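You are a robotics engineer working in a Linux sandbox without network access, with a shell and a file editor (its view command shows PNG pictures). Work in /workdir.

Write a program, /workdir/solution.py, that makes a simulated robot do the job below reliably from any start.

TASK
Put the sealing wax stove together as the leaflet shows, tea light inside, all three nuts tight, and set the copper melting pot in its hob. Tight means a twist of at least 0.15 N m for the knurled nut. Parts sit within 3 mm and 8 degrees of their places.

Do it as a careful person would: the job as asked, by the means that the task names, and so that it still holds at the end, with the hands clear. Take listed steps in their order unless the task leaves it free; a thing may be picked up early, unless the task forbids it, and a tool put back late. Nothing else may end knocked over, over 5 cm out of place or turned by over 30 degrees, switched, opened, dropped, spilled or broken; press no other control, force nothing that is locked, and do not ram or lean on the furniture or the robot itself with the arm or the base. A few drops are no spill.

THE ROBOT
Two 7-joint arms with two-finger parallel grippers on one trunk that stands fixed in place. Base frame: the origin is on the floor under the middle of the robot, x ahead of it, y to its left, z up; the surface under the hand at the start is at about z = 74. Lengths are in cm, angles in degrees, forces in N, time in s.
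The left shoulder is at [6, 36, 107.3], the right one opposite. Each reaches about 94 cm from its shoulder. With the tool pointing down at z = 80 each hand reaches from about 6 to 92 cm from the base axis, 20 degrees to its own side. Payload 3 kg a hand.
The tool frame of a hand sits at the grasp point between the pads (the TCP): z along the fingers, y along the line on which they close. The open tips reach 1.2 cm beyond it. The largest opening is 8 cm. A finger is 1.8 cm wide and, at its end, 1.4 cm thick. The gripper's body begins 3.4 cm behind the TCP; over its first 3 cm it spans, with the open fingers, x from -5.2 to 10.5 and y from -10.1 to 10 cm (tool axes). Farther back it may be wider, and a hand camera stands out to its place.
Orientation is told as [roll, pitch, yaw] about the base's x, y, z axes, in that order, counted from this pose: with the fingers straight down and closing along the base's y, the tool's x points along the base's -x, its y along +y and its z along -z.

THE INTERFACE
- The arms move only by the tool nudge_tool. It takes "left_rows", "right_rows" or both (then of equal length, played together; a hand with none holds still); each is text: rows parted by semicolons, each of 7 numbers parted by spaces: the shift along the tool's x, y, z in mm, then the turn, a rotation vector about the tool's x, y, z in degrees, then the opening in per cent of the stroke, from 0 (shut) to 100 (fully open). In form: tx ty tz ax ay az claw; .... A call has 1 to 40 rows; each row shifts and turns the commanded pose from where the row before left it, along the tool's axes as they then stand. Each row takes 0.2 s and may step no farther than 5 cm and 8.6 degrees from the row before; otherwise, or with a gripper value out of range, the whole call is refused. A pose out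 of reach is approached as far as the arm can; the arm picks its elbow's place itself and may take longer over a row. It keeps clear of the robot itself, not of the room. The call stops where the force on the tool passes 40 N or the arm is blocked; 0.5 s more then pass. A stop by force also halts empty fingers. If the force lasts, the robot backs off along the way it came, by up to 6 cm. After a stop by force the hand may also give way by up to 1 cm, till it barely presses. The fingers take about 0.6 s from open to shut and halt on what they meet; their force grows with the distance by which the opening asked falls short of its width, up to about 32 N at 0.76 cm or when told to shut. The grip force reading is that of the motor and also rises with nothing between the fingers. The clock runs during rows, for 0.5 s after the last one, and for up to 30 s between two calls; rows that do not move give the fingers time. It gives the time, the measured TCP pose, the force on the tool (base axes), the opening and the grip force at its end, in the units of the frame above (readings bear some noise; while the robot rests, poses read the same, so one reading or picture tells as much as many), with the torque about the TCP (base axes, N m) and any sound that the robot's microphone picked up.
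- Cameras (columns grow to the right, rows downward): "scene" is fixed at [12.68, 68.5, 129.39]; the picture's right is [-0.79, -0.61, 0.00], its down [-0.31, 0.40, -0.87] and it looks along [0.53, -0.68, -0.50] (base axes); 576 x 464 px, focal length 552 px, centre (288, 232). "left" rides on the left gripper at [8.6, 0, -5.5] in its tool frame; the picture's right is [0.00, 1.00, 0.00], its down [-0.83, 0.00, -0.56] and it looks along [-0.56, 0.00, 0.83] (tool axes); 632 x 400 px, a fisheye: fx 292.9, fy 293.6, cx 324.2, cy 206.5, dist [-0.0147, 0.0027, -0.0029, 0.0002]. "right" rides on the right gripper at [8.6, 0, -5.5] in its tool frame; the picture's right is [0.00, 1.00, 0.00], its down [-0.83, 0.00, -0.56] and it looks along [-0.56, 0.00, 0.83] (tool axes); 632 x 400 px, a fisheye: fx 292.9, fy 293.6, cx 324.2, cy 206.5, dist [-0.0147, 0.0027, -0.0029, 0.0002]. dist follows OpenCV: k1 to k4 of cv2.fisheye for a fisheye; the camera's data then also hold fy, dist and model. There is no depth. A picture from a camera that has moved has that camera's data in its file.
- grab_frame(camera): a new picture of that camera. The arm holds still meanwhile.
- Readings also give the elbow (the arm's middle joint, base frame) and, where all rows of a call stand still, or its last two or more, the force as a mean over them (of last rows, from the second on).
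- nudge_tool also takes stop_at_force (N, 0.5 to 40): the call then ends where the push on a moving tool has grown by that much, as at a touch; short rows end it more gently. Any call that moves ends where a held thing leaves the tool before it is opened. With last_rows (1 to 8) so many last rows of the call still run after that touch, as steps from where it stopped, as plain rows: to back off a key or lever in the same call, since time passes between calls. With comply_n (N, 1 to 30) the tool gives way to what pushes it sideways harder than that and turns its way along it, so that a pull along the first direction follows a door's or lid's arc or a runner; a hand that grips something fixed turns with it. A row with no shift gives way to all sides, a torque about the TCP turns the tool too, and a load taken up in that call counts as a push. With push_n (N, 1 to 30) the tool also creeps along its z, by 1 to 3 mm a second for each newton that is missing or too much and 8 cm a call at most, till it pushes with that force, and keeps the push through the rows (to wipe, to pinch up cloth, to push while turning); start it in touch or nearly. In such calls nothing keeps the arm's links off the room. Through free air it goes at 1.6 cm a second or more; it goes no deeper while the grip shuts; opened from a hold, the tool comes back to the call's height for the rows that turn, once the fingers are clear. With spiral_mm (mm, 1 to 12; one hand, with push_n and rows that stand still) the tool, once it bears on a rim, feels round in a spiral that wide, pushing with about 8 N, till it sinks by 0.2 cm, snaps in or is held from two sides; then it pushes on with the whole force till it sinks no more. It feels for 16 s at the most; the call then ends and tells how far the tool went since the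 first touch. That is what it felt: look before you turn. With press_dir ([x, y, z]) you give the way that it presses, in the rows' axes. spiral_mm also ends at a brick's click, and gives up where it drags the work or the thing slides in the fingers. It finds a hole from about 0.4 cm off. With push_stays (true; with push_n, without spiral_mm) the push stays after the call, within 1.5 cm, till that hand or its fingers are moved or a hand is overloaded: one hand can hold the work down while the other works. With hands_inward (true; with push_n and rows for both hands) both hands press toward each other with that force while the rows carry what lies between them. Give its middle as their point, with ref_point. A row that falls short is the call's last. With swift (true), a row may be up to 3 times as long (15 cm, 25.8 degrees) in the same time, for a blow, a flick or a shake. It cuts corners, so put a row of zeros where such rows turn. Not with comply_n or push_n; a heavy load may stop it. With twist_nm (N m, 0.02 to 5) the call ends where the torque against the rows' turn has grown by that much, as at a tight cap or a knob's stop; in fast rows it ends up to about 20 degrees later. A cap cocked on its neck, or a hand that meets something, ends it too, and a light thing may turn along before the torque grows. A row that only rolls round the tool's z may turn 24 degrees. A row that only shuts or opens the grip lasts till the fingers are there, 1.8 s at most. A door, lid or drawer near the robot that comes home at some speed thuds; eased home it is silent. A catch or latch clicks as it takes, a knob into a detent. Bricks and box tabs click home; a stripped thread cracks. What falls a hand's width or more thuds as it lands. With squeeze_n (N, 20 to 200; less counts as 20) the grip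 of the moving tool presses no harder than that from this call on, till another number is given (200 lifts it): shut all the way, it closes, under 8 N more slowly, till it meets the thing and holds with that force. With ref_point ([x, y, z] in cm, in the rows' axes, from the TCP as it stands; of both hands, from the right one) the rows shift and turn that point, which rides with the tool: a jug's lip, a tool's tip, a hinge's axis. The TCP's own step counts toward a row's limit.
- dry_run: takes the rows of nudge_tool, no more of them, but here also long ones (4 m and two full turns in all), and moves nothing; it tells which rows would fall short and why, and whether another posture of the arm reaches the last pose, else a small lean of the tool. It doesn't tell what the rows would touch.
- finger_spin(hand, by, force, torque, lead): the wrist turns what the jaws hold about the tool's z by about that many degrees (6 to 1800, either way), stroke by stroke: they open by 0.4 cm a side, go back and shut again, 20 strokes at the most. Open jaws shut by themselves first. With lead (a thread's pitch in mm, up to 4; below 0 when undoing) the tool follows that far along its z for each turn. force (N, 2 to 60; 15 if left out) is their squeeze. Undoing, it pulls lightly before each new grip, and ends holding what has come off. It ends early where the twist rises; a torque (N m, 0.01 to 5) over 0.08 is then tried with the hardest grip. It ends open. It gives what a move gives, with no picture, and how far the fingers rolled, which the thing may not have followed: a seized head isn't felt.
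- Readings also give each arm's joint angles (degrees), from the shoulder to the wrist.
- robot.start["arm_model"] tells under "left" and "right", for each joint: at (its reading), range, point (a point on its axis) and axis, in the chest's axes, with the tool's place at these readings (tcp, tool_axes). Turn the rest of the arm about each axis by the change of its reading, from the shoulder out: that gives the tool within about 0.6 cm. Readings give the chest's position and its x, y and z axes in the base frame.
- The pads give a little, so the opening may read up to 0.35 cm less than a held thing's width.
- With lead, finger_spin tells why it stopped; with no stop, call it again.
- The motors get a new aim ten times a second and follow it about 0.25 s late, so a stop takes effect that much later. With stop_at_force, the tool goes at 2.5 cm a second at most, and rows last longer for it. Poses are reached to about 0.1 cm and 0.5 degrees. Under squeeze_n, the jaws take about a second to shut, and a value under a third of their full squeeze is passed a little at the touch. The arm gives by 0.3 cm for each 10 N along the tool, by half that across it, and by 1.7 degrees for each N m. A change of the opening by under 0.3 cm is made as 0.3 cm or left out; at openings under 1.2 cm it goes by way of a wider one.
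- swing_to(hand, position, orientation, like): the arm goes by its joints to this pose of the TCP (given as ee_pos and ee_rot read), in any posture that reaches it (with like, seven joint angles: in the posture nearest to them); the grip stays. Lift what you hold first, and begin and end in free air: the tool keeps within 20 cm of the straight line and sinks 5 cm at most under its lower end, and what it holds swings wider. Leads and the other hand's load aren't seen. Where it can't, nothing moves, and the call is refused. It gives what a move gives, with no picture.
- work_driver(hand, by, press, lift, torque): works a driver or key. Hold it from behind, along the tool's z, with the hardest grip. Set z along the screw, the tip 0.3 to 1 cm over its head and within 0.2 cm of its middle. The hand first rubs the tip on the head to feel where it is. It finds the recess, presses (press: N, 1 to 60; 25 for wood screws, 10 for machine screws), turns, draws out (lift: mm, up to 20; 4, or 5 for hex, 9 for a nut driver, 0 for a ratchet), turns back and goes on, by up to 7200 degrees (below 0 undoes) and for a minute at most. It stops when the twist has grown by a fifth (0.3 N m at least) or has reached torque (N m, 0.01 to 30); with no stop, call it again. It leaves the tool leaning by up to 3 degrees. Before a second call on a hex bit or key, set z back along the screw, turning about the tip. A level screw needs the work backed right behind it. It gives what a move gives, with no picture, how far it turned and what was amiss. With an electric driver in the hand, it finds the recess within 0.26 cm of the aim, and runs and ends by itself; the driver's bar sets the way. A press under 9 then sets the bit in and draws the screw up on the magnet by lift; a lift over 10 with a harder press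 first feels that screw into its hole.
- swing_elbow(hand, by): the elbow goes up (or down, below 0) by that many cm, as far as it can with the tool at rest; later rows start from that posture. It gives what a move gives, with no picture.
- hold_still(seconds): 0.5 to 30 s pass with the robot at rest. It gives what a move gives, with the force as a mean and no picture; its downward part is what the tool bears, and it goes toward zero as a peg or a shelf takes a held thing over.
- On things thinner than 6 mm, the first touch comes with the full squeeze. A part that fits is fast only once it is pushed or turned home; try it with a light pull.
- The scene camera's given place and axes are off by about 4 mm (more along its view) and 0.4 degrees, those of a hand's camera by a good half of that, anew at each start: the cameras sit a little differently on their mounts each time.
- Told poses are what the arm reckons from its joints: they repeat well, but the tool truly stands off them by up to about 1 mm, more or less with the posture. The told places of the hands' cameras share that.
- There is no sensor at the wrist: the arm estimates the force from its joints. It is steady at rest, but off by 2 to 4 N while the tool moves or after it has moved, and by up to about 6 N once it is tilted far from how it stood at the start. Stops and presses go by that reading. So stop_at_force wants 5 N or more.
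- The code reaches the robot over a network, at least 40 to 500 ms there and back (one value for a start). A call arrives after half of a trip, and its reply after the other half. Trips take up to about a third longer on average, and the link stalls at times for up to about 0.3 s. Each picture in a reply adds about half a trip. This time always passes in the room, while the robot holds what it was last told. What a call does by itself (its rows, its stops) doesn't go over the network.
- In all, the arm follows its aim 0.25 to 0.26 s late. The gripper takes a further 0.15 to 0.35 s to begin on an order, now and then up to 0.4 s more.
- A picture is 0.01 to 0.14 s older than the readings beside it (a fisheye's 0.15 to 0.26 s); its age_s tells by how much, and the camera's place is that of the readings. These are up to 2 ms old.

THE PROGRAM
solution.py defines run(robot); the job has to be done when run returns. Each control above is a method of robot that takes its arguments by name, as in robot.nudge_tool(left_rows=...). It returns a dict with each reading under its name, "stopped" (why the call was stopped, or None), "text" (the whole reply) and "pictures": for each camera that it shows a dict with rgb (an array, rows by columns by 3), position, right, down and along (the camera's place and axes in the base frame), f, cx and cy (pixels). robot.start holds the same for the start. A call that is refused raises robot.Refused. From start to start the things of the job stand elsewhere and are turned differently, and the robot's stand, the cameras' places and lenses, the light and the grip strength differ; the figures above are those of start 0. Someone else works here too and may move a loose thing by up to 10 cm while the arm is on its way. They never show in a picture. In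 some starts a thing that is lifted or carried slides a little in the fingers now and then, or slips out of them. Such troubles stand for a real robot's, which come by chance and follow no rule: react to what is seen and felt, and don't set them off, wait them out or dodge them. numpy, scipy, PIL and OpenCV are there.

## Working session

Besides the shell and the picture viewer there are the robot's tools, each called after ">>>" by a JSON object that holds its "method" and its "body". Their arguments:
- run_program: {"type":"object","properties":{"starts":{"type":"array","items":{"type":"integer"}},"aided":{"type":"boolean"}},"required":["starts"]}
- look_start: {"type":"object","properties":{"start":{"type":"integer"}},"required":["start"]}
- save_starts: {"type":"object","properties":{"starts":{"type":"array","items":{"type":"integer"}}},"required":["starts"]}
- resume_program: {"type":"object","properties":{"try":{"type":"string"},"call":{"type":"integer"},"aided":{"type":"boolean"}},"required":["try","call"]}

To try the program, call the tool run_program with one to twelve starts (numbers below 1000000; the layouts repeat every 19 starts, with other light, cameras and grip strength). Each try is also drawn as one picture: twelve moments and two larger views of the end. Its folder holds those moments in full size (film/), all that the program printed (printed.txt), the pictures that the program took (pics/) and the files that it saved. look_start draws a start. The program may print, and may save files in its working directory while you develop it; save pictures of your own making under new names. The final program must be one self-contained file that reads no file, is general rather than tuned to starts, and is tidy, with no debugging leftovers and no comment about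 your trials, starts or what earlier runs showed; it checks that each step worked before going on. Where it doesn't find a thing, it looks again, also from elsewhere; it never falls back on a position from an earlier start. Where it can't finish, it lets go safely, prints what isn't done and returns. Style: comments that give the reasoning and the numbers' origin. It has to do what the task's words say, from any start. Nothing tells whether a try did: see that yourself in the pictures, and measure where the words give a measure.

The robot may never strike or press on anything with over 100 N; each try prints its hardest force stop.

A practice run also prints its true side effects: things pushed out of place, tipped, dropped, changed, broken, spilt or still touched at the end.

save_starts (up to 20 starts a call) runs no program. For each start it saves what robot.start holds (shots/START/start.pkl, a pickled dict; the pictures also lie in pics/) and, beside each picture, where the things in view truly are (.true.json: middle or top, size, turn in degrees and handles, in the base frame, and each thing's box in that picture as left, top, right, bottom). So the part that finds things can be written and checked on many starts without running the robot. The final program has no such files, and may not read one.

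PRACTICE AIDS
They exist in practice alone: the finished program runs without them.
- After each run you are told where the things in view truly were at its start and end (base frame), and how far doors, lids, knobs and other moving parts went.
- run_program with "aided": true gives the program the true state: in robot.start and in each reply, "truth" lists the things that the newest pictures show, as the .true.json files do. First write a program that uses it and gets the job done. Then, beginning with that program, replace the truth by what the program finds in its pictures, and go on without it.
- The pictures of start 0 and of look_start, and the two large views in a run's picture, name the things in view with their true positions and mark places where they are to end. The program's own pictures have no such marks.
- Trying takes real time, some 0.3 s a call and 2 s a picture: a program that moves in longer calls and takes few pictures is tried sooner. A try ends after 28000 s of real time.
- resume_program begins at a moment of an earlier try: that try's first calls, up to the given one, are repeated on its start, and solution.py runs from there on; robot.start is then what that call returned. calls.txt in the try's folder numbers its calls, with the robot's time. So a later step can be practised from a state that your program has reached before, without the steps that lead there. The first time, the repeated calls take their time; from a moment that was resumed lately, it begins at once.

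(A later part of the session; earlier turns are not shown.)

```bash
cd /workdir && cat src/e_job.py | head -420
```

```text
# ---------------------------------------------------------------- the job

# Over the base's underside: where a part's underside meets its stud or hole, and where it rests.
# A nut rests 0.6 over the plate, which is six turns of its M6 thread.
ENTRY = {"tea light": DECK, "pillar": STUD_TIP, "plate": STUD_TIP, "nut": STUD_TIP, "pot": HOB}
REST = {"tea light": RECESS, "pillar": DECK, "plate": HOB - 0.4, "nut": HOB + 0.6, "pot": HOB - 0.8}
# A part that stops this short of its rest has entered, and settles once it is let go.
SHORT = {"tea light": 0.27, "pillar": 0.33, "plate": 0.3, "nut": 0.31, "pot": 0.35}
COUNT = {"tea light": 1, "pillar": 3, "plate": 1, "nut": 3, "pot": 1}
PITCH = 0.1
TIGHT = 0.18                # N m; a fifth over what the task asks, for the reading's noise
CARRY = BOARD + STUD_TIP + 1.3      # height of a carried part's underside; it may slide by 0.9
LOW_CARRY = 2.2             # the same over the board, clear of nuts, pegs and the plate's rack
AROUND_NUT = 3.8            # opening with which the fingers turn freely round a nut
LEVEL = np.zeros(3)

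Hold = namedtuple("Hold", "worker low high helper press rpy")


class Job:
    def __init__(self, robot):
        self.robot, self.readings = robot, dict(robot.start)
        self.arms = [Arm(robot, side, self.readings) for side in ("left", "right")]
        self.board = self.base = self.site = None
        self.loose = []         # the parts that lie about
        self.mounted = {}       # (kind, stud) -> the part's place in the base's frame
        self.unsure = None      # (kind, stud) of a part that may have got there but was not yet seen
        self.held = None        # the part in the hand, in the tool frame
        self.holder = self.grip = None

    # ------------------------------------------------------------ what is where

    def stove(self, more=None, without=None):
        """The base with all that is fixed on it, as one part."""
        places = {key: place for key, place in self.mounted.items() if key != without}
        if more:
            places[more] = self.base.local(self.seat(*more).pos)
        drums, holes = list(DRUMS["base"]), []
        for (kind, _), (x, y, z) in places.items():
            if kind != "tea light":         # it has play in its recess
                drums += [d._replace(x=x, y=y, z0=d.z0 + z, z1=d.z1 + z) for d in DRUMS[kind]]
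            if kind == "plate":
                holes.append(HOLES[kind][0]._replace(z=HOB))
        return Part("base", self.base.pos, self.base.axes, drums, holes)

    def stoves(self):
        """The ways the stove may look now."""
        return [self.stove()] + ([self.stove(self.unsure)] if self.unsure and not self.held else [])

    def seat(self, kind, stud):
        """The part as it would rest on the stove."""
        local = UP * REST[kind] + (STUDS[stud] if COUNT[kind] == 3 else 0)
        # Against the dark base a tea light shows its cup's lip rather than the edge of its wax.
        drums = [Drum("wax", 1.9, 0, 1.6)] if kind == "tea light" else None
        return Part(kind, self.base.point(local), self.base.axes, drums)

    def obstacles(self, but=None):
        parts = [p for p in self.loose if p is not but] + [self.stove()] * (but is not self.base)
        return self.board.fittings() + [column for part in parts for column in part.columns()]

    def use(self, arm):
        """Takes the other arm out of the way."""
        for other in self.arms:
            if other is not arm and np.linalg.norm(other.pos - other.home) > 1:
                other.travel(other.home, LEVEL)
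        return arm

    def best_arm(self, place):
        return self.use(min(self.arms, key=lambda arm: span(place, arm.shoulder)))

    def views_of(self, arm, target, ways):
        """Pictures of the target, from each (yaw, distance, angle) that the arm can reach."""
        views = []
        for yaw, distance, angle in ways:
            pose = arm.viewpoint(target, yaw, distance, angle)
            if pose is not None:
                arm.travel(*pose)
                views.append(arm.look())
        if len(views) < 2:
            raise Mishap("no good view of the part is within reach")
        return views

    def both_sides(self, arm, target, distance, angle, around=0):
        """Two pictures of the target, 80 degrees apart."""
        ahead = bearing(target - arm.shoulder) + around
        turns = (-40, 40) if arm.rpy[2] < ahead else (40, -40)
        return self.views_of(arm, target, [(ahead + turn, distance, angle) for turn in turns])

    def overview(self, aside):
        """Four pictures that show every place on the board at least twice; aside shifts and turns them."""
        left, right = self.arms
        views = []
        for arm, y in ((left, 30.0), (right, -14.0), (right, -36.0), (left, 8.0)):
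            if arm is not self.holder:
                arm.claw = 100.0
            arm.travel(np.array([56.0 + 3 * aside, y + 4 * aside, 102.0]), 15 * aside * UP)
            views.append(arm.look())
            if arm is self.holder:
                views[-1].cover.append(self.held.carried(arm.pos, arm.axes))
        return views

    def survey(self, aside=0):
        """Finds the board, the stove and every loose part anew."""
        views = self.overview(aside)
        self.board = Board(views)
        self.find_stove(views)
        if not all(arm.camera.error.any() for arm in self.arms):
            self.calibrate()
            self.board = Board(views)
        for view in views:
            view.cover.append(self.stove())
        self.loose = []
        accounted = [kind for kind, _ in self.mounted] + ([self.held.kind] if self.held else [])
        for kinds in (("plate",), ("tea light",), ("pot",), ("nut", "pillar")):
            missing = {k: COUNT[k] - accounted.count(k) for k in kinds}
            if not any(missing.values()):
                continue
            places = patches(views, kinds[-1], self.board.centre, 24, 50)
            places = places[self.board.near(places) & (span(places, self.base.pos) > 6)][:10]
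            found = [max((recognise(views, k, p) for k in kinds), key=lambda q: q.support) for p in places]
            for part in sorted(found, key=lambda q: -q.support * q.fills(views)):
                apart = all(span(part.middle, q.middle) > 0.8 * (part.radius + q.radius) for q in self.loose)
                likely = part.support > 0.5 and self.board.near(part.middle) and TABLE < part.middle[2] < BOARD + 3
                if missing[part.kind] and apart and likely:
                    missing[part.kind] -= 1
                    self.loose.append(part)

    def find_stove(self, views):
        found = []
        if not self.mounted:
            found = [recognise(views, "base", p) for p in patches(views, "base", self.board.centre, 20, 40)[:3]]
        else:
            for stove in self.stoves():
                for place in patches(views, "hob" if stove.holes else "base", self.board.centre, 20, 40)[:3]:
                    guess = stove.placed(at_height(place, BOARD), np.eye(3))
                    yaw = nearest(with_yaw(guess, views).yaw, self.base.yaw, 120)
                    for axes in (self.base.axes, about_z(yaw)):
                        found.append(fit(guess.placed(guess.pos, axes), views, FLAT, (12, 9, 6, 4, 3, 2, 2)))
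        if not found or max(part.support for part in found) < 0.4:
            raise Mishap("the stove's base is not to be seen")
        best = max(found, key=lambda part: part.support)
        self.base = Part("base", at_height(best.pos, BOARD), about_z(best.yaw))

    def calibrate(self):
        """Learns how each camera sits on its hand, from views all round the base."""
        for arm in self.arms:
            ahead = bearing(self.base.pos - arm.shoulder)
            ways = [(ahead + turn * arm.sign, distance, angle) for turn, distance, angle in
                    ((85, 19, 25), (50, 24, 45), (0, 17, 30), (-50, 22, 45), (-95, 21, 18), (-165, 19, 25))]
            views = self.views_of(self.use(arm), self.base.pos + 3 * UP, ways)
            base = fit(self.base, views, FLAT + (0, 0, 0, 0.03, 0.03, 0), (10, 8, 6, 4, 3, 2, 2), calibrate=True)
            if base.support < 0.6:
                arm.camera.error = np.zeros(6)
                raise Mishap("the base was not where it had been seen")
            self.base = Part("base", base.pos, base.axes)

    def examine(self, arm, part):
        """Looks closely at a loose part, from two sides, and brings its pose up to date."""
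        views = self.both_sides(arm, part.middle, 18, 30)
        reach = part.radius + 2
        found = [recognise(views, part.kind, p) for p in patches(views, part.kind, part.middle, reach, reach)[:2]]
        found = [p for p in found if p.support > 0.6 and span(p.middle, part.middle) < 2.5]
        if not found:
            raise Mishap(f"the {part.kind} is no longer where it was seen")
        best = max(found, key=lambda p: p.support)
        part.pos, part.axes = best.pos, best.axes

    def inspect(self, arm, around=0):
        """Looks at the stove from two sides and brings its pose up to date."""
        views = self.both_sides(arm, self.base.pos + 5 * UP, 19, 22, around)
        self.locate(views, (12, 8, 5, 3, 2, 2))
        return views

    def locate(self, views, reaches):
        """The hand's told height is off by up to 0.1, which a single view would take for a shift."""
        doubt = np.array([1.0, 1.0, 0.1, 1e-4, 1e-4, 0.1])
        fits = [fit(s.placed(at_height(s.pos, BOARD), about_z(s.yaw)), views, doubt, reaches) for s in self.stoves()]
        stove = max(fits, key=lambda s: s.support)
        if stove.support < 0.4:
            raise Mishap("the stove is no longer where it was seen")
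        self.base = Part("base", at_height(stove.pos, BOARD), stove.axes)

    def confirm(self, arm, key, seat, play):
        """Whether a part is seen in its seat on the stove, at first or from a second pair of viewpoints."""
        local = self.base.local(seat.pos)
        for around in (0, -45 * arm.sign):
            views = self.inspect(arm, around)
            for view in views:
                view.cover = [self.stove(without=key)]
            guess = seat.placed(self.base.point(local), self.base.axes)
            part = fit(guess, views, np.array([0.5, 0.5, 0.5, 0.03, 0.03, 0.1]), (7, 5, 4, 3, 2, 2))
            if part.support > 0.5 and span(part.pos, guess.pos) < 0.33 and abs(part.pos[2] - guess.pos[2]) < play:
                return True
        return False

    # ------------------------------------------------------------ taking and putting down

    def room(self, arm, tcp, rpy, opening, obstacles):
        """The hand's least distance from things in this pose; below 0 if it cannot be there."""
        if min(arm.slack(tcp, rpy), arm.slack(at_height(tcp, TRAVEL + 1), rpy)) < 0.7:
            return -1.0
        points = hand_points(tcp, rpy, opening)
        body = points[-len(HAND_SKIN):]
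        if (body[:, 2] - self.board.floor(body)).min() < 0.5:
            return -1.0
        return gap_to(points, obstacles)

    def choose_grasp(self, arm, part, pitches):
        """The roomiest, most upright grasp, or None."""
        obstacles, options = self.obstacles(but=part), []
        ends = [part]
        if part.kind == "pillar" and part.tilt > 45:        # either end may become the top
            ends.append(part.placed(part.point(UP * part.height), part.axes @ np.diag([1, -1, -1])))
        for end in ends:
            for grip, point, rpy in grasp_poses(end, pitches):
                axes = tool_axes(rpy)
                later, lean = upright_pitch(end.within(point, axes))
                tips = hand_points(point - grip.depth * axes[:, 2], rpy, grip.opening)[:-len(HAND_SKIN)]
                back = max(0.0, 0.12 - (tips[:, 2] - self.board.floor(tips)).min()) / -axes[2, 2]
                tcp = point - (grip.depth + back) * axes[:, 2]
                room = self.room(arm, tcp, rpy, grip.opening, obstacles)
                if room > 0.25 and back < 1.45 - grip.depth:
                    twist = abs(nearest(rpy[2] - bearing(tcp - arm.shoulder), 0))
                    cost = (abs(later) + 3 * lean) / 16 + abs(rpy[1]) / 48 + twist / 180 + 2 * back - 2 * min(room, 1.2)
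                    options.append((cost + 0.5 * (arm.slack(tcp, rpy) < 2), Grasp(grip, tcp, rpy), end))
        if not options:
            return None
        _, grasp, end = min(options, key=lambda option: option[0])
        part.pos, part.axes = end.pos, end.axes
        return grasp

    def pick(self, arm, part, grasp):
        grip = grasp.grip
        arm.claw = 100 * grip.opening / STROKE
        # Fast to where the tips still clear a pillar that may have been put in the way, then by feel.
        arm.travel(at_height(grasp.tcp, max(grasp.tcp[2] + 3, 82.0)), grasp.rpy, exact=True)
        seen = fit(part.close_up(), [arm.look()], np.array([0.3, 0.3, 0.1, 0.01, 0.01, 0.03]), (6, 4, 3, 2))
        if seen.support < 0.4 or span(seen.middle, part.middle) > 0.4:
            raise Mishap(f"the {part.kind} has been moved")
        if arm.feel(grasp.tcp, grasp.rpy, force=7) and arm.pos[2] > grasp.tcp[2] + 0.25:
            raise Mishap(f"the fingers met something on their way down to the {part.kind}")
        held = part.within(arm.pos, arm.axes)
        arm.shut(grip.squeeze)
        if abs(arm.opening - grip.width) > 0.3:
            raise Mishap(f"the fingers did not close on the {part.kind}")
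        points = [held.point(about_z(third) @ grip.point) for third in (0, 120, 240)]
        held.pos[1] -= min(points, key=np.linalg.norm)[1]        # the jaws centre what they grip
        self.held, self.holder, self.grip = held, arm, grip
        if part is not self.base:
            self.loose.remove(part)
        arm.move(arm.pos + 1.0 * UP, step=0.5)

    def still_held(self):
        """Whether the jaws stand at the width of what they took."""
        if self.held and abs(self.holder.opening - self.grip.width) > 0.3:
            self.held = self.holder = None
        return self.held is not None

    def watch(self, arm, in_touch=False):
        """Checks that the part is still held and takes up any way that it has slid; gives the picture.

        It slides by its weight, so only downward; a pillar may also swing between the pads. In
        touch with the stove it mirrors the dark parts there, and may show too little of its outline.
        """
        view = arm.look()
        view.cover = [self.stove()] * (self.held.kind != "base")
        part = self.held.carried(view.tcp, view.axes)
        doubt = np.array([0.04, 0.04, 0.15, 0.005, 0.06 if part.kind == "pillar" else 0.005, 0.03])
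        shape = part.close_up()
        seen = max((fit(shape.placed(part.pos - drop * UP, part.axes), [view], doubt, (4, 3, 2, 2), view.axes)
                    for drop in np.arange(-0.4, 1.3, 0.2)), key=lambda p: p.support)
        plain = seen.support > 0.42
        if not self.still_held() or not (plain or in_touch):
            raise Mishap(f"the {part.kind} is not in the fingers as it should be")
        swung = not in_touch and seen.axes[:, 2] @ part.axes[:, 2] < np.cos(np.radians(4.5))
        if plain and (swung or seen.pos[2] < part.pos[2] - 0.2):
            part = part.placed(seen.pos, seen.axes if swung else part.axes)
            self.held = part.within(view.tcp, view.axes)
        view.cover = [part]
        return view

    def carry(self, arm, pos, yaw):
        """Takes the held part there, no higher than the things beside its way ask for."""
        tcp, rpy = tool_for(self.held, pos, yaw)
        columns = np.array(self.obstacles(but=self.base if self.held.kind == "base" else None))
        near = (span(np.linspace(arm.pos, tcp, 20)[:, None], columns) - columns[:, 3]).min(0) < 13
        bottom = max([BOARD + 1, *columns[near, 2]]) + 1.8
        arm.travel(tcp, rpy, height=max(bottom + tcp[2] - pos[2], arm.pos[2], tcp[2]), exact=True)

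    def draw_inward(self, arm):
        """Takes the held part low down over open board, where it can be lifted to the studs' height.

        Should it fall from that high near an edge, it might roll off the table or against the leaflet.
        """
        part, columns = self.held.carried(arm.pos, arm.axes), np.array(self.obstacles())
        across, along = np.mgrid[-8:9:2, -32:33:2].reshape(2, -1).astype(float)
        spots = self.board.point(across, along) + LOW_CARRY * UP
        ways = np.linspace(at_height(part.pos, spots[0, 2]), spots, 21)
        gaps = span(ways[:, :, None], columns) - columns[:, 3] - part.radius
        blocked = (gaps[1:, :, columns[:, 2] > BOARD + LOW_CARRY - 0.5] < 0.8).any((0, 2))
        cost = (span(spots, part.pos) + span(spots, self.base.pos)) / 10
        cost -= np.minimum(np.minimum(gaps[-1].min(1), 11 - np.abs(across)), 7)
        for k in [k for k in np.argsort(cost) if not blocked[k]][:25]:
            way = ways[:, k] + arm.pos - part.pos
            if all(self.room(arm, p, arm.rpy, arm.opening, columns) > 0.6 for p in way[2::2]):
                return arm.move(way[-1], via=[(way[0], arm.rpy)], step=1.5)

    def release(self, arm, play=0.6):
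        """Opens by so much a side and draws the hand straight up."""
        arm.open(arm.opening + 2 * play)
        self.held = self.holder = None
        arm.move(arm.pos + 2.5 * UP, step=0.8)

    def stand(self, arm, spots):
        """Stands the held part on the first of these spots that leaves the hand room."""
        obstacles = self.obstacles(but=self.base if self.held.kind == "base" else None)

        def roomy(spot, yaw):
            poses = [tool_for(self.held, spot, yaw)]
            if upright_pitch(self.held)[1] > 45:        # it has to be taken again, leaning toward its top
                again = np.array([0, -24, bearing(tool_axes(poses[0][1]) @ -self.held.axes[:, 2])])
                poses += [(spot + 1.6 * UP - aside * heading(again[2]), again) for aside in (0.0, 2.0)]
            return all(self.room(arm, *pose, self.grip.opening, obstacles) > 0.6 for pose in poses)

        yaws = arm.rpy[2] + np.array(sorted(range(-180, 180, 15), key=abs))
        spot, yaw = next(((s, y) for s in spots for y in yaws if roomy(s, y)), (None, None))
        if spot is None:
            raise Mishap(f"there is no free place for the {self.held.kind}")
        self.carry(arm, spot + 2.0 * UP, yaw)
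        with suppress(Mishap):          # however it sits in the fingers, it has to go down, by feel
            self.watch(arm)
            arm.move(*tool_for(self.held, spot + 1.0 * UP, yaw), step=1.0)
        if not self.still_held():
            raise Mishap("the part is no longer in the fingers")
        arm.feel(*tool_for(self.held, spot - 0.3 * UP, yaw), step=0.2)
        part = self.held.carried(arm.pos, arm.axes)
        part = part.placed(part.pos + (spot[2] - part.foot[2]) * UP, part.axes if part.tilt > 45 else about_z(part.yaw))
        self.release(arm)
        if part.kind == "base":
            self.base = part
        else:
            self.loose.append(part)

    def free_spots(self, arm, part):
        """Places on the board where the part is easy to take again, the nearest first."""
        if part.kind == "plate":
            return [self.board.point(*RACK) + RACK_HEIGHT * UP]
        spots = self.board.point(*np.mgrid[-13:10, -35:36].reshape(2, -1).astype(float))
        columns = np.array(self.obstacles(but=part))
        free = (span(spots[:, None], columns) - columns[:, 3]).min(1) > part.radius + 2.5
        free &= (self.board.inset(spots) > max(part.radius, part.height) + 1.2) & (span(spots, arm.shoulder) < 76)
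        free &= span(spots, self.site) > part.radius + 12.5
        return spots[free][np.argsort(span(spots[free], part.middle))]

    def shift(self, part):
        """Moves a part that lies askew, far off or in the way to a better place."""
        for arm in sorted(self.arms, key=lambda a: span(part.middle, a.shoulder)):
            grasp = self.choose_grasp(arm, part, ANY_PITCH)
            if grasp:
                spots = self.free_spots(arm, part)
                self.pick(self.use(arm), part, grasp)
                return self.stand(arm, spots)
        raise Mishap(f"the {part.kind} cannot be gripped where it lies")

    def take(self, kind):
        """Ends with a part of this kind in a hand, gripped as the stove needs it."""
        for _ in range(5):
            parts = [p for p in self.loose if p.kind == kind]
            if not parts:
                raise Mishap(f"no {kind} is to be seen")
            # The easiest first, which leaves more room for those that lie askew or near an edge.
            part = min(parts, key=lambda p: (p.tilt > 8, abs(self.board.local(p.pos)[0])))
            arm = self.best_arm(part.middle)
            self.examine(arm, part)
            grasp = self.choose_grasp(arm, part, GRIPS[kind].pitches) if part.tilt < 8 else None
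            if grasp:
                self.pick(arm, part, grasp)
                return arm
            self.shift(part)
        raise Mishap(f"the {kind} would not come to lie well")

    # ------------------------------------------------------------ the steps

    def choose_site(self):
        """Where to build: flat on the board, and with every stud in upright reach of both hands."""
        def fit_for_work(spots, overhang, reach):
            plate = self.board.point(*RACK)
            near = np.max([span(spots, arm.shoulder) for arm in self.arms], 0) < reach
            return near & (self.board.inset(spots) > 6.6 - overhang) & (span(spots, plate) > 13.5)

        chosen_before = self.site is not None and span(self.site, self.base.pos) < 1.5
        if chosen_before or (self.base.tilt < 1.5 and fit_for_work(self.base.pos, 0.7, 74.0)):
            return self.base.pos
        spots = self.board.point(*np.mgrid[-8:8:0.5, -30:30:0.5].reshape(2, -1))
        spots = spots[fit_for_work(spots, 0.0, 74.5)]
        if not len(spots):
            raise Mishap("there is no place to build that both hands reach")
        cost = np.max([span(spots, arm.shoulder) for arm in self.arms], 0) / 5
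        for part in self.loose:
            gap = span(spots, part.middle) - part.radius
            cost += (gap < 8.5) * (20 if part.kind == "plate" else 2) + ramp(gap, 12, 8.5)
        return spots[cost.argmin()]

    def set_base(self):
        """Clears the site and stands the base on it. Parts that lie askew are stood up while there is room."""
        def troubles(part):
            return part.tilt > 8 or span(part.middle, self.site) - part.radius < 8.5 - 1.5 * (part.kind == "plate")

        self.site = self.choose_site()
        for part in list(filter(troubles, self.loose)):
            self.examine(self.best_arm(part.middle), part)
            if troubles(part):
                self.shift(part)
        if span(self.site, self.base.pos) > 0.5:
            arm = self.best_arm(self.base.pos)
            self.examine(arm, self.base)
            grasp = self.choose_grasp(arm, self.base, (0, -8, -16, -24))
            if grasp is None:
                raise Mishap("the base cannot be gripped where it stands")
```

```bash
cd /workdir && sed -n 420,700p src/e_job.py
```

```text
                raise Mishap("the base cannot be gripped where it stands")
            self.pick(arm, self.base, grasp)
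            self.stand(arm, [self.site])
            self.calibrate()

    def placing_yaw(self, arm, kind, seat):
        """The tool's yaw for seating the held part."""
        if kind == "plate":             # its holes over the studs
            yaws = seat.yaw - self.held.carried(LEVEL, righted(self.held)).yaw + np.arange(0, 360, 120)
        elif kind == "tea light":       # the camera's stalk over one stud, the body between the others
            yaws = seat.yaw + np.arange(60, 360, 120)
        elif kind == "pot":             # each finger 30 degrees from the nearest nut
            yaws = seat.yaw + np.arange(0, 360, 60)
        else:
            yaws = np.arange(0, 360, 15)
        obstacles = self.obstacles()
        if kind == "plate":
            obstacles = [c for c in obstacles if span(np.array(c), seat.pos) > 5]
        elif COUNT[kind] == 3:
            obstacles = [c for c in obstacles if span(np.array(c), seat.pos) > 0.5]

        def cost(yaw):
            room = self.room(arm, *tool_for(self.held, seat.pos, yaw), arm.opening + 0.6, obstacles)
            return abs(nearest(yaw - bearing(seat.pos - arm.shoulder), 0)) / 180 - 4 * min(room, 0.4)
        return min(yaws, key=cost)

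    def sink(self, arm, kind, place, yaw):
        """Lowers the held part to this place by feel; tells whether it went home."""
        def height():
            self.watch(arm, in_touch=True)
            return self.held.carried(arm.pos, arm.axes).pos[2] - place[2]

        def push(force):
            arm.feel(*tool_for(self.held, place - 0.25 * UP, yaw), step=0.3, force=force)
            return height()

        high = push(6)
        if high > max(ENTRY[kind] - REST[kind] - 0.5, SHORT[kind] + 0.1):
            return False                # it bears on the rim or the stud's tip
        if high > 0.15:
            high = push(9)
        if high > SHORT[kind] and kind in ("pillar", "plate"):
            # A stud has a step 1.1 under its tip, on which the hole's edge may catch.
            arm.press(6, spiral_mm=2)
            high = height()
        return high < SHORT[kind]

    def lower_onto(self, arm, kind, stud):
        """Brings the held part over its place and feels for the way in; tells whether it went home."""
        seat = self.seat(kind, stud)
        self.unsure = kind, stud
        self.carry(arm, at_height(seat.pos, CARRY), self.placing_yaw(arm, kind, seat))
        # Seen from here, the stove's place shares the arm's own error with the held part's.
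        self.locate([self.watch(arm)], (9, 7, 5, 3, 2, 2))
        seat = self.seat(kind, stud)
        yaw = self.placing_yaw(arm, kind, seat)
        # The holes have 0.8 mm of play and the studs a point, so steps of 1.5 mm leave no gap.
        for hop in [LEVEL, *(0.15 * heading(yaw + np.array([0, 180, 90, 270])))]:
            arm.move(*tool_for(self.held, at_height(seat.pos + hop, CARRY), yaw), step=1.0, exact=True)
            if self.sink(arm, kind, seat.pos + hop, yaw):
                return True
            arm.move(*tool_for(self.held, at_height(seat.pos + hop, CARRY), yaw), step=1.0)
        self.unsure = None
        return False

    def is_seated(self, arm, kind, stud):
        seat = self.seat(kind, stud)
        local = self.base.local(seat.pos)
        # A plate may wedge on its studs a little high; the nuts will press it down.
        if not self.confirm(arm, (kind, stud), seat, 0.7 if kind == "plate" else 0.35):
            return False
        self.mounted[kind, stud], self.unsure = local, None
        return True

    def mount(self, kind, stud):
        if self.unsure and self.is_seated(self.best_arm(self.base.pos), kind, stud):
            return
        arm = self.take(kind)
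        if kind != "plate":         # it does not roll
            self.draw_inward(arm)
        if any(self.lower_onto(arm, kind, stud) for _ in range(2)):
            self.release(arm, 0.25 if kind == "pot" else 0.55)
        else:
            self.put_down()         # perhaps an earlier one has the place already
        if not self.is_seated(arm, kind, stud):
            raise Mishap(f"the {kind} does not sit in its place")

    # ------------------------------------------------------------ the nuts

    def nut_tcp(self, stud):
        """The fingertips are 0.4 over the plate, so the pads cover the knurl all the way down."""
        return self.base.point(STUDS[stud] + UP * (HOB + 1.6))

    def around_nut(self, arm, stud, yaw):
        """Brings the open fingers down round a nut."""
        tcp, rpy = self.nut_tcp(stud), np.array([0.0, 0.0, yaw])
        arm.claw = 100 * AROUND_NUT / STROKE
        arm.travel(tcp + 2.5 * UP, rpy, exact=True)
        if arm.feel(tcp, rpy, force=7) and arm.pos[2] > tcp[2] + 0.3:
            raise Mishap("the fingers met something on their way down to the nut")

    def stroke(self, arm, stud, start, end, squeeze):
        """Takes a new grip on the nut and turns from one yaw to another; gives the twist at the end.

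        The arm's torque reading drifts as it moves, but not as the fingers open, so the step in
        it is the twist.
        """
        if abs(arm.rpy[2] - start) > 1.5:
            arm.roll(arm.rpy[2] - start)
        if np.linalg.norm(arm.pos - self.nut_tcp(stud)) > 0.15 or np.abs(arm.rpy[:2]).max() > 1:
            arm.move(self.nut_tcp(stud), (0, 0, start))
        arm.shut(squeeze)
        if abs(arm.opening - GRIPS["nut"].width) > 0.3:
            raise Mishap("the fingers did not close on the nut")
        if arm.roll(start - end):
            raise Mishap("the hand met something while it turned the nut")
        twist = arm.reading("torque")[2]
        arm.open(AROUND_NUT)
        return twist - arm.reading("torque")[2]

    def run_down(self, stud):
        """Turns a nut till it is over a turn from the plate. If it bit, it would spin the stove along."""
        key = "nut", stud
        arm = min(self.arms, key=lambda a: span(a.pos, self.base.pos))      # it saw the stove last
        if arm.slack(self.nut_tcp(stud), LEVEL) < 0.7:
            arm = self.best_arm(self.nut_tcp(stud))
        turns = (self.mounted[key][2] - HOB) / PITCH - 1.2
        if turns > 0.2:
            strokes = int(turns * 360 / 260) + 1
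            sweep = turns * 360 / strokes
            start = arm.mid_yaw(self.nut_tcp(stud)) + sweep / 2
            self.around_nut(self.use(arm), stud, start)
            for _ in range(strokes):
                self.mounted[key] = self.mounted[key] - UP * PITCH * sweep / 360
                self.stroke(arm, stud, start, start - sweep, 26)
        if not self.confirm(arm, key, Part("nut", self.base.point(self.mounted[key])), 0.8):
            raise Mishap("the nut is not to be seen on its stud")

    def plan_hold(self, stud):
        """Which hand turns the nut and through which yaws, and how the other holds the stove.

        The holding hand leans far away from the turning one, camera outward, and presses on
        another nut with the edge of its shut fingertips. There a pillar bears the push; anywhere
        else it would tip the loose plate against the turning nut and jam it.
        """
        tcp, plans = self.nut_tcp(stud), []
        for other in {0, 1, 2} - {stud}:
            spot = self.base.point(self.mounted["nut", other] + UP * 1.4)
            obstacles = [c for c in self.obstacles() if span(np.array(c), spot) > 0.5]
            for worker, helper in (self.arms, self.arms[::-1]):
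                if worker.slack(tcp, LEVEL) < 0.7:
                    continue
                yaws = worker.mid_yaw(tcp) + np.arange(-130, 131, 10)
                for outward in helper.sign * np.arange(50, 151, 10):
                    aside = abs(nearest(outward - bearing(spot - tcp), 0))
                    # With the hand in line with its forearm, the elbow would swing far out.
                    across = abs(nearest(outward - bearing(helper.shoulder - spot), 0))
                    for pitch in (-62, -52) if aside < 50 else ():
                        rpy = np.array([0.0, pitch, outward + 180])
                        press = spot - tool_axes(rpy) @ (0.9, 0, 1.2)
                        if self.room(helper, press, rpy, 0.0, obstacles) < 0.6:
                            continue
                        free = hand_gaps(hand_points(press, rpy, 0.0), tcp, yaws) > 1.0
                        runs = np.split(np.arange(len(yaws)), np.flatnonzero(np.diff(free)) + 1)
                        for low, high in (yaws[r[[0, -1]]] for r in runs if free[r[0]] and len(r) > 4):
                            merit = min(high - low, 90) + 5 * min(worker.slack(tcp, LEVEL), 4)
                            merit -= aside / 3 + abs(abs(outward) - 105) / 2 + 1.5 * max(0, 50 - across)
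                            plans.append((merit, Hold(worker, low, high, helper, press, rpy)))
        if not plans:
            raise Mishap("the stove cannot be held where it stands")
        return max(plans, key=lambda plan: plan[0])[1]

    def turn_tight(self, stud, hold):
        """Turns the nut home with long strokes, and proves its twist with short ones.

        Once it is home the pads slip over the knurl's twelve ridges. The twist is greatest, 0.25 N m
        or more, just as they start up a ridge; so the short strokes go step by step over a whole one.
        """
        def twist(start, end):
            if abs(hold.helper.pos[2] - hold.press[2]) > 0.7:
                raise Mishap("the holding hand does not rest on its nut")
            return self.stroke(hold.worker, stud, start, end, 200)

        for angle in (540, 180, 180, 180, 180):
            for _ in range(int(np.ceil(angle / (hold.high - hold.low)))):
                twist(hold.high, hold.low)
            for start in hold.low + np.arange(36, 0, -3):
                if all(twist(start, start - 3) > TIGHT for _ in range(2)):
                    twist(hold.high, hold.low)      # as far as the pads can take it
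                    return
        raise Mishap("the nut does not come tight")

    def tighten(self, stud):
        self.inspect(self.use(self.plan_hold(stud).worker))
        hold = self.plan_hold(stud)
        worker, helper, press, rpy = hold.worker, self.use(hold.helper), hold.press, hold.rpy
        # The holding hand leans only once it is over the stove, which keeps its elbow off the wall.
        way = [(at_height(press, 95.0), rpy * UP), (press + 7 * UP, rpy)]
        helper.raise_elbow()
        helper.claw = 0.0
        helper.move(press + 1.2 * UP, rpy, via=way, exact=True)
        try:
            helper.feel(press - 0.6 * UP, rpy, step=0.2)
            helper.press(12, push_stays=True)
            self.around_nut(worker, stud, (hold.low + hold.high) / 2)
            self.turn_tight(stud, hold)
            self.mounted["nut", stud] = STUDS[stud] + UP * HOB
        finally:
            worker.open(AROUND_NUT)
            worker.travel(worker.home, LEVEL)
            helper.move(helper.pos + 1.5 * UP, step=0.5)
            helper.move(helper.home, LEVEL, via=way[::-1])

    # ------------------------------------------------------------ the whole

    def raise_hands(self):
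        self.still_held()
        for arm in self.arms:
            if arm.pos[2] < TRAVEL - 1:
                if arm is not self.holder and arm.claw == 0 and arm.opening > 0.3:
                    arm.open(arm.opening + 1.0)
                arm.move(at_height(arm.pos, TRAVEL), step=1.5)

    def put_down(self):
        if self.still_held():
            arm, part = self.use(self.holder), self.held.carried(self.holder.pos, self.holder.axes)
            self.stand(arm, [self.site] if part.kind == "base" else self.free_spots(arm, part))
            self.unsure = None

    def recover(self, aside):
        """Looks at everything anew and empties the hands."""
        self.raise_hands()
        if self.held and self.held.kind == "base":
            self.put_down()
        self.survey(aside)
        self.put_down()
        if self.site is not None and len(self.mounted) < 2 and not self.unsure:
            self.set_base()             # till it has pillars, a base that was moved can be fetched back

    def attempt(self, name, step, *details):
        """Does a step. After a mishap it looks round and tries again, from ever other viewpoints."""
        for count, aside in enumerate((0, 0, 1, -1, 0.5, 0)):
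            try:
                if count or self.site is None:
                    self.recover(aside)
                return step(*details)
            except Mishap as mishap:
                print(f"{name}: {mishap}")
        raise GiveUp(name)

    def steps(self):
        """The leaflet's order."""
        steps = [("base", self.set_base), ("tea light", self.mount, "tea light", 0)]
        steps += [(f"pillar {k + 1}", self.mount, "pillar", k) for k in range(3)]
        steps += [("hob plate", self.mount, "plate", 0)]
        for k in range(3):
            steps += [(f"nut {k + 1}", self.mount, "nut", k), (f"running down nut {k + 1}", self.run_down, k)]
        steps += [(f"tightening nut {k + 1}", self.tighten, k) for k in range(3)]
        return steps + [("melting pot", self.mount, "pot", 0)]


def run(robot):
    job = Job(robot)
    steps = job.steps()
    try:
        while steps:
            job.attempt(*steps[0])
            steps.pop(0)
    except GiveUp:
        pass
    try:
        job.raise_hands()
        job.put_down()
        job.use(None)
    except Mishap as mishap:
        print(f"taking the hands away: {mishap}")
    print("Not done: " + ", ".join(step[0] for step in steps) if steps else "The stove is built.")
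```

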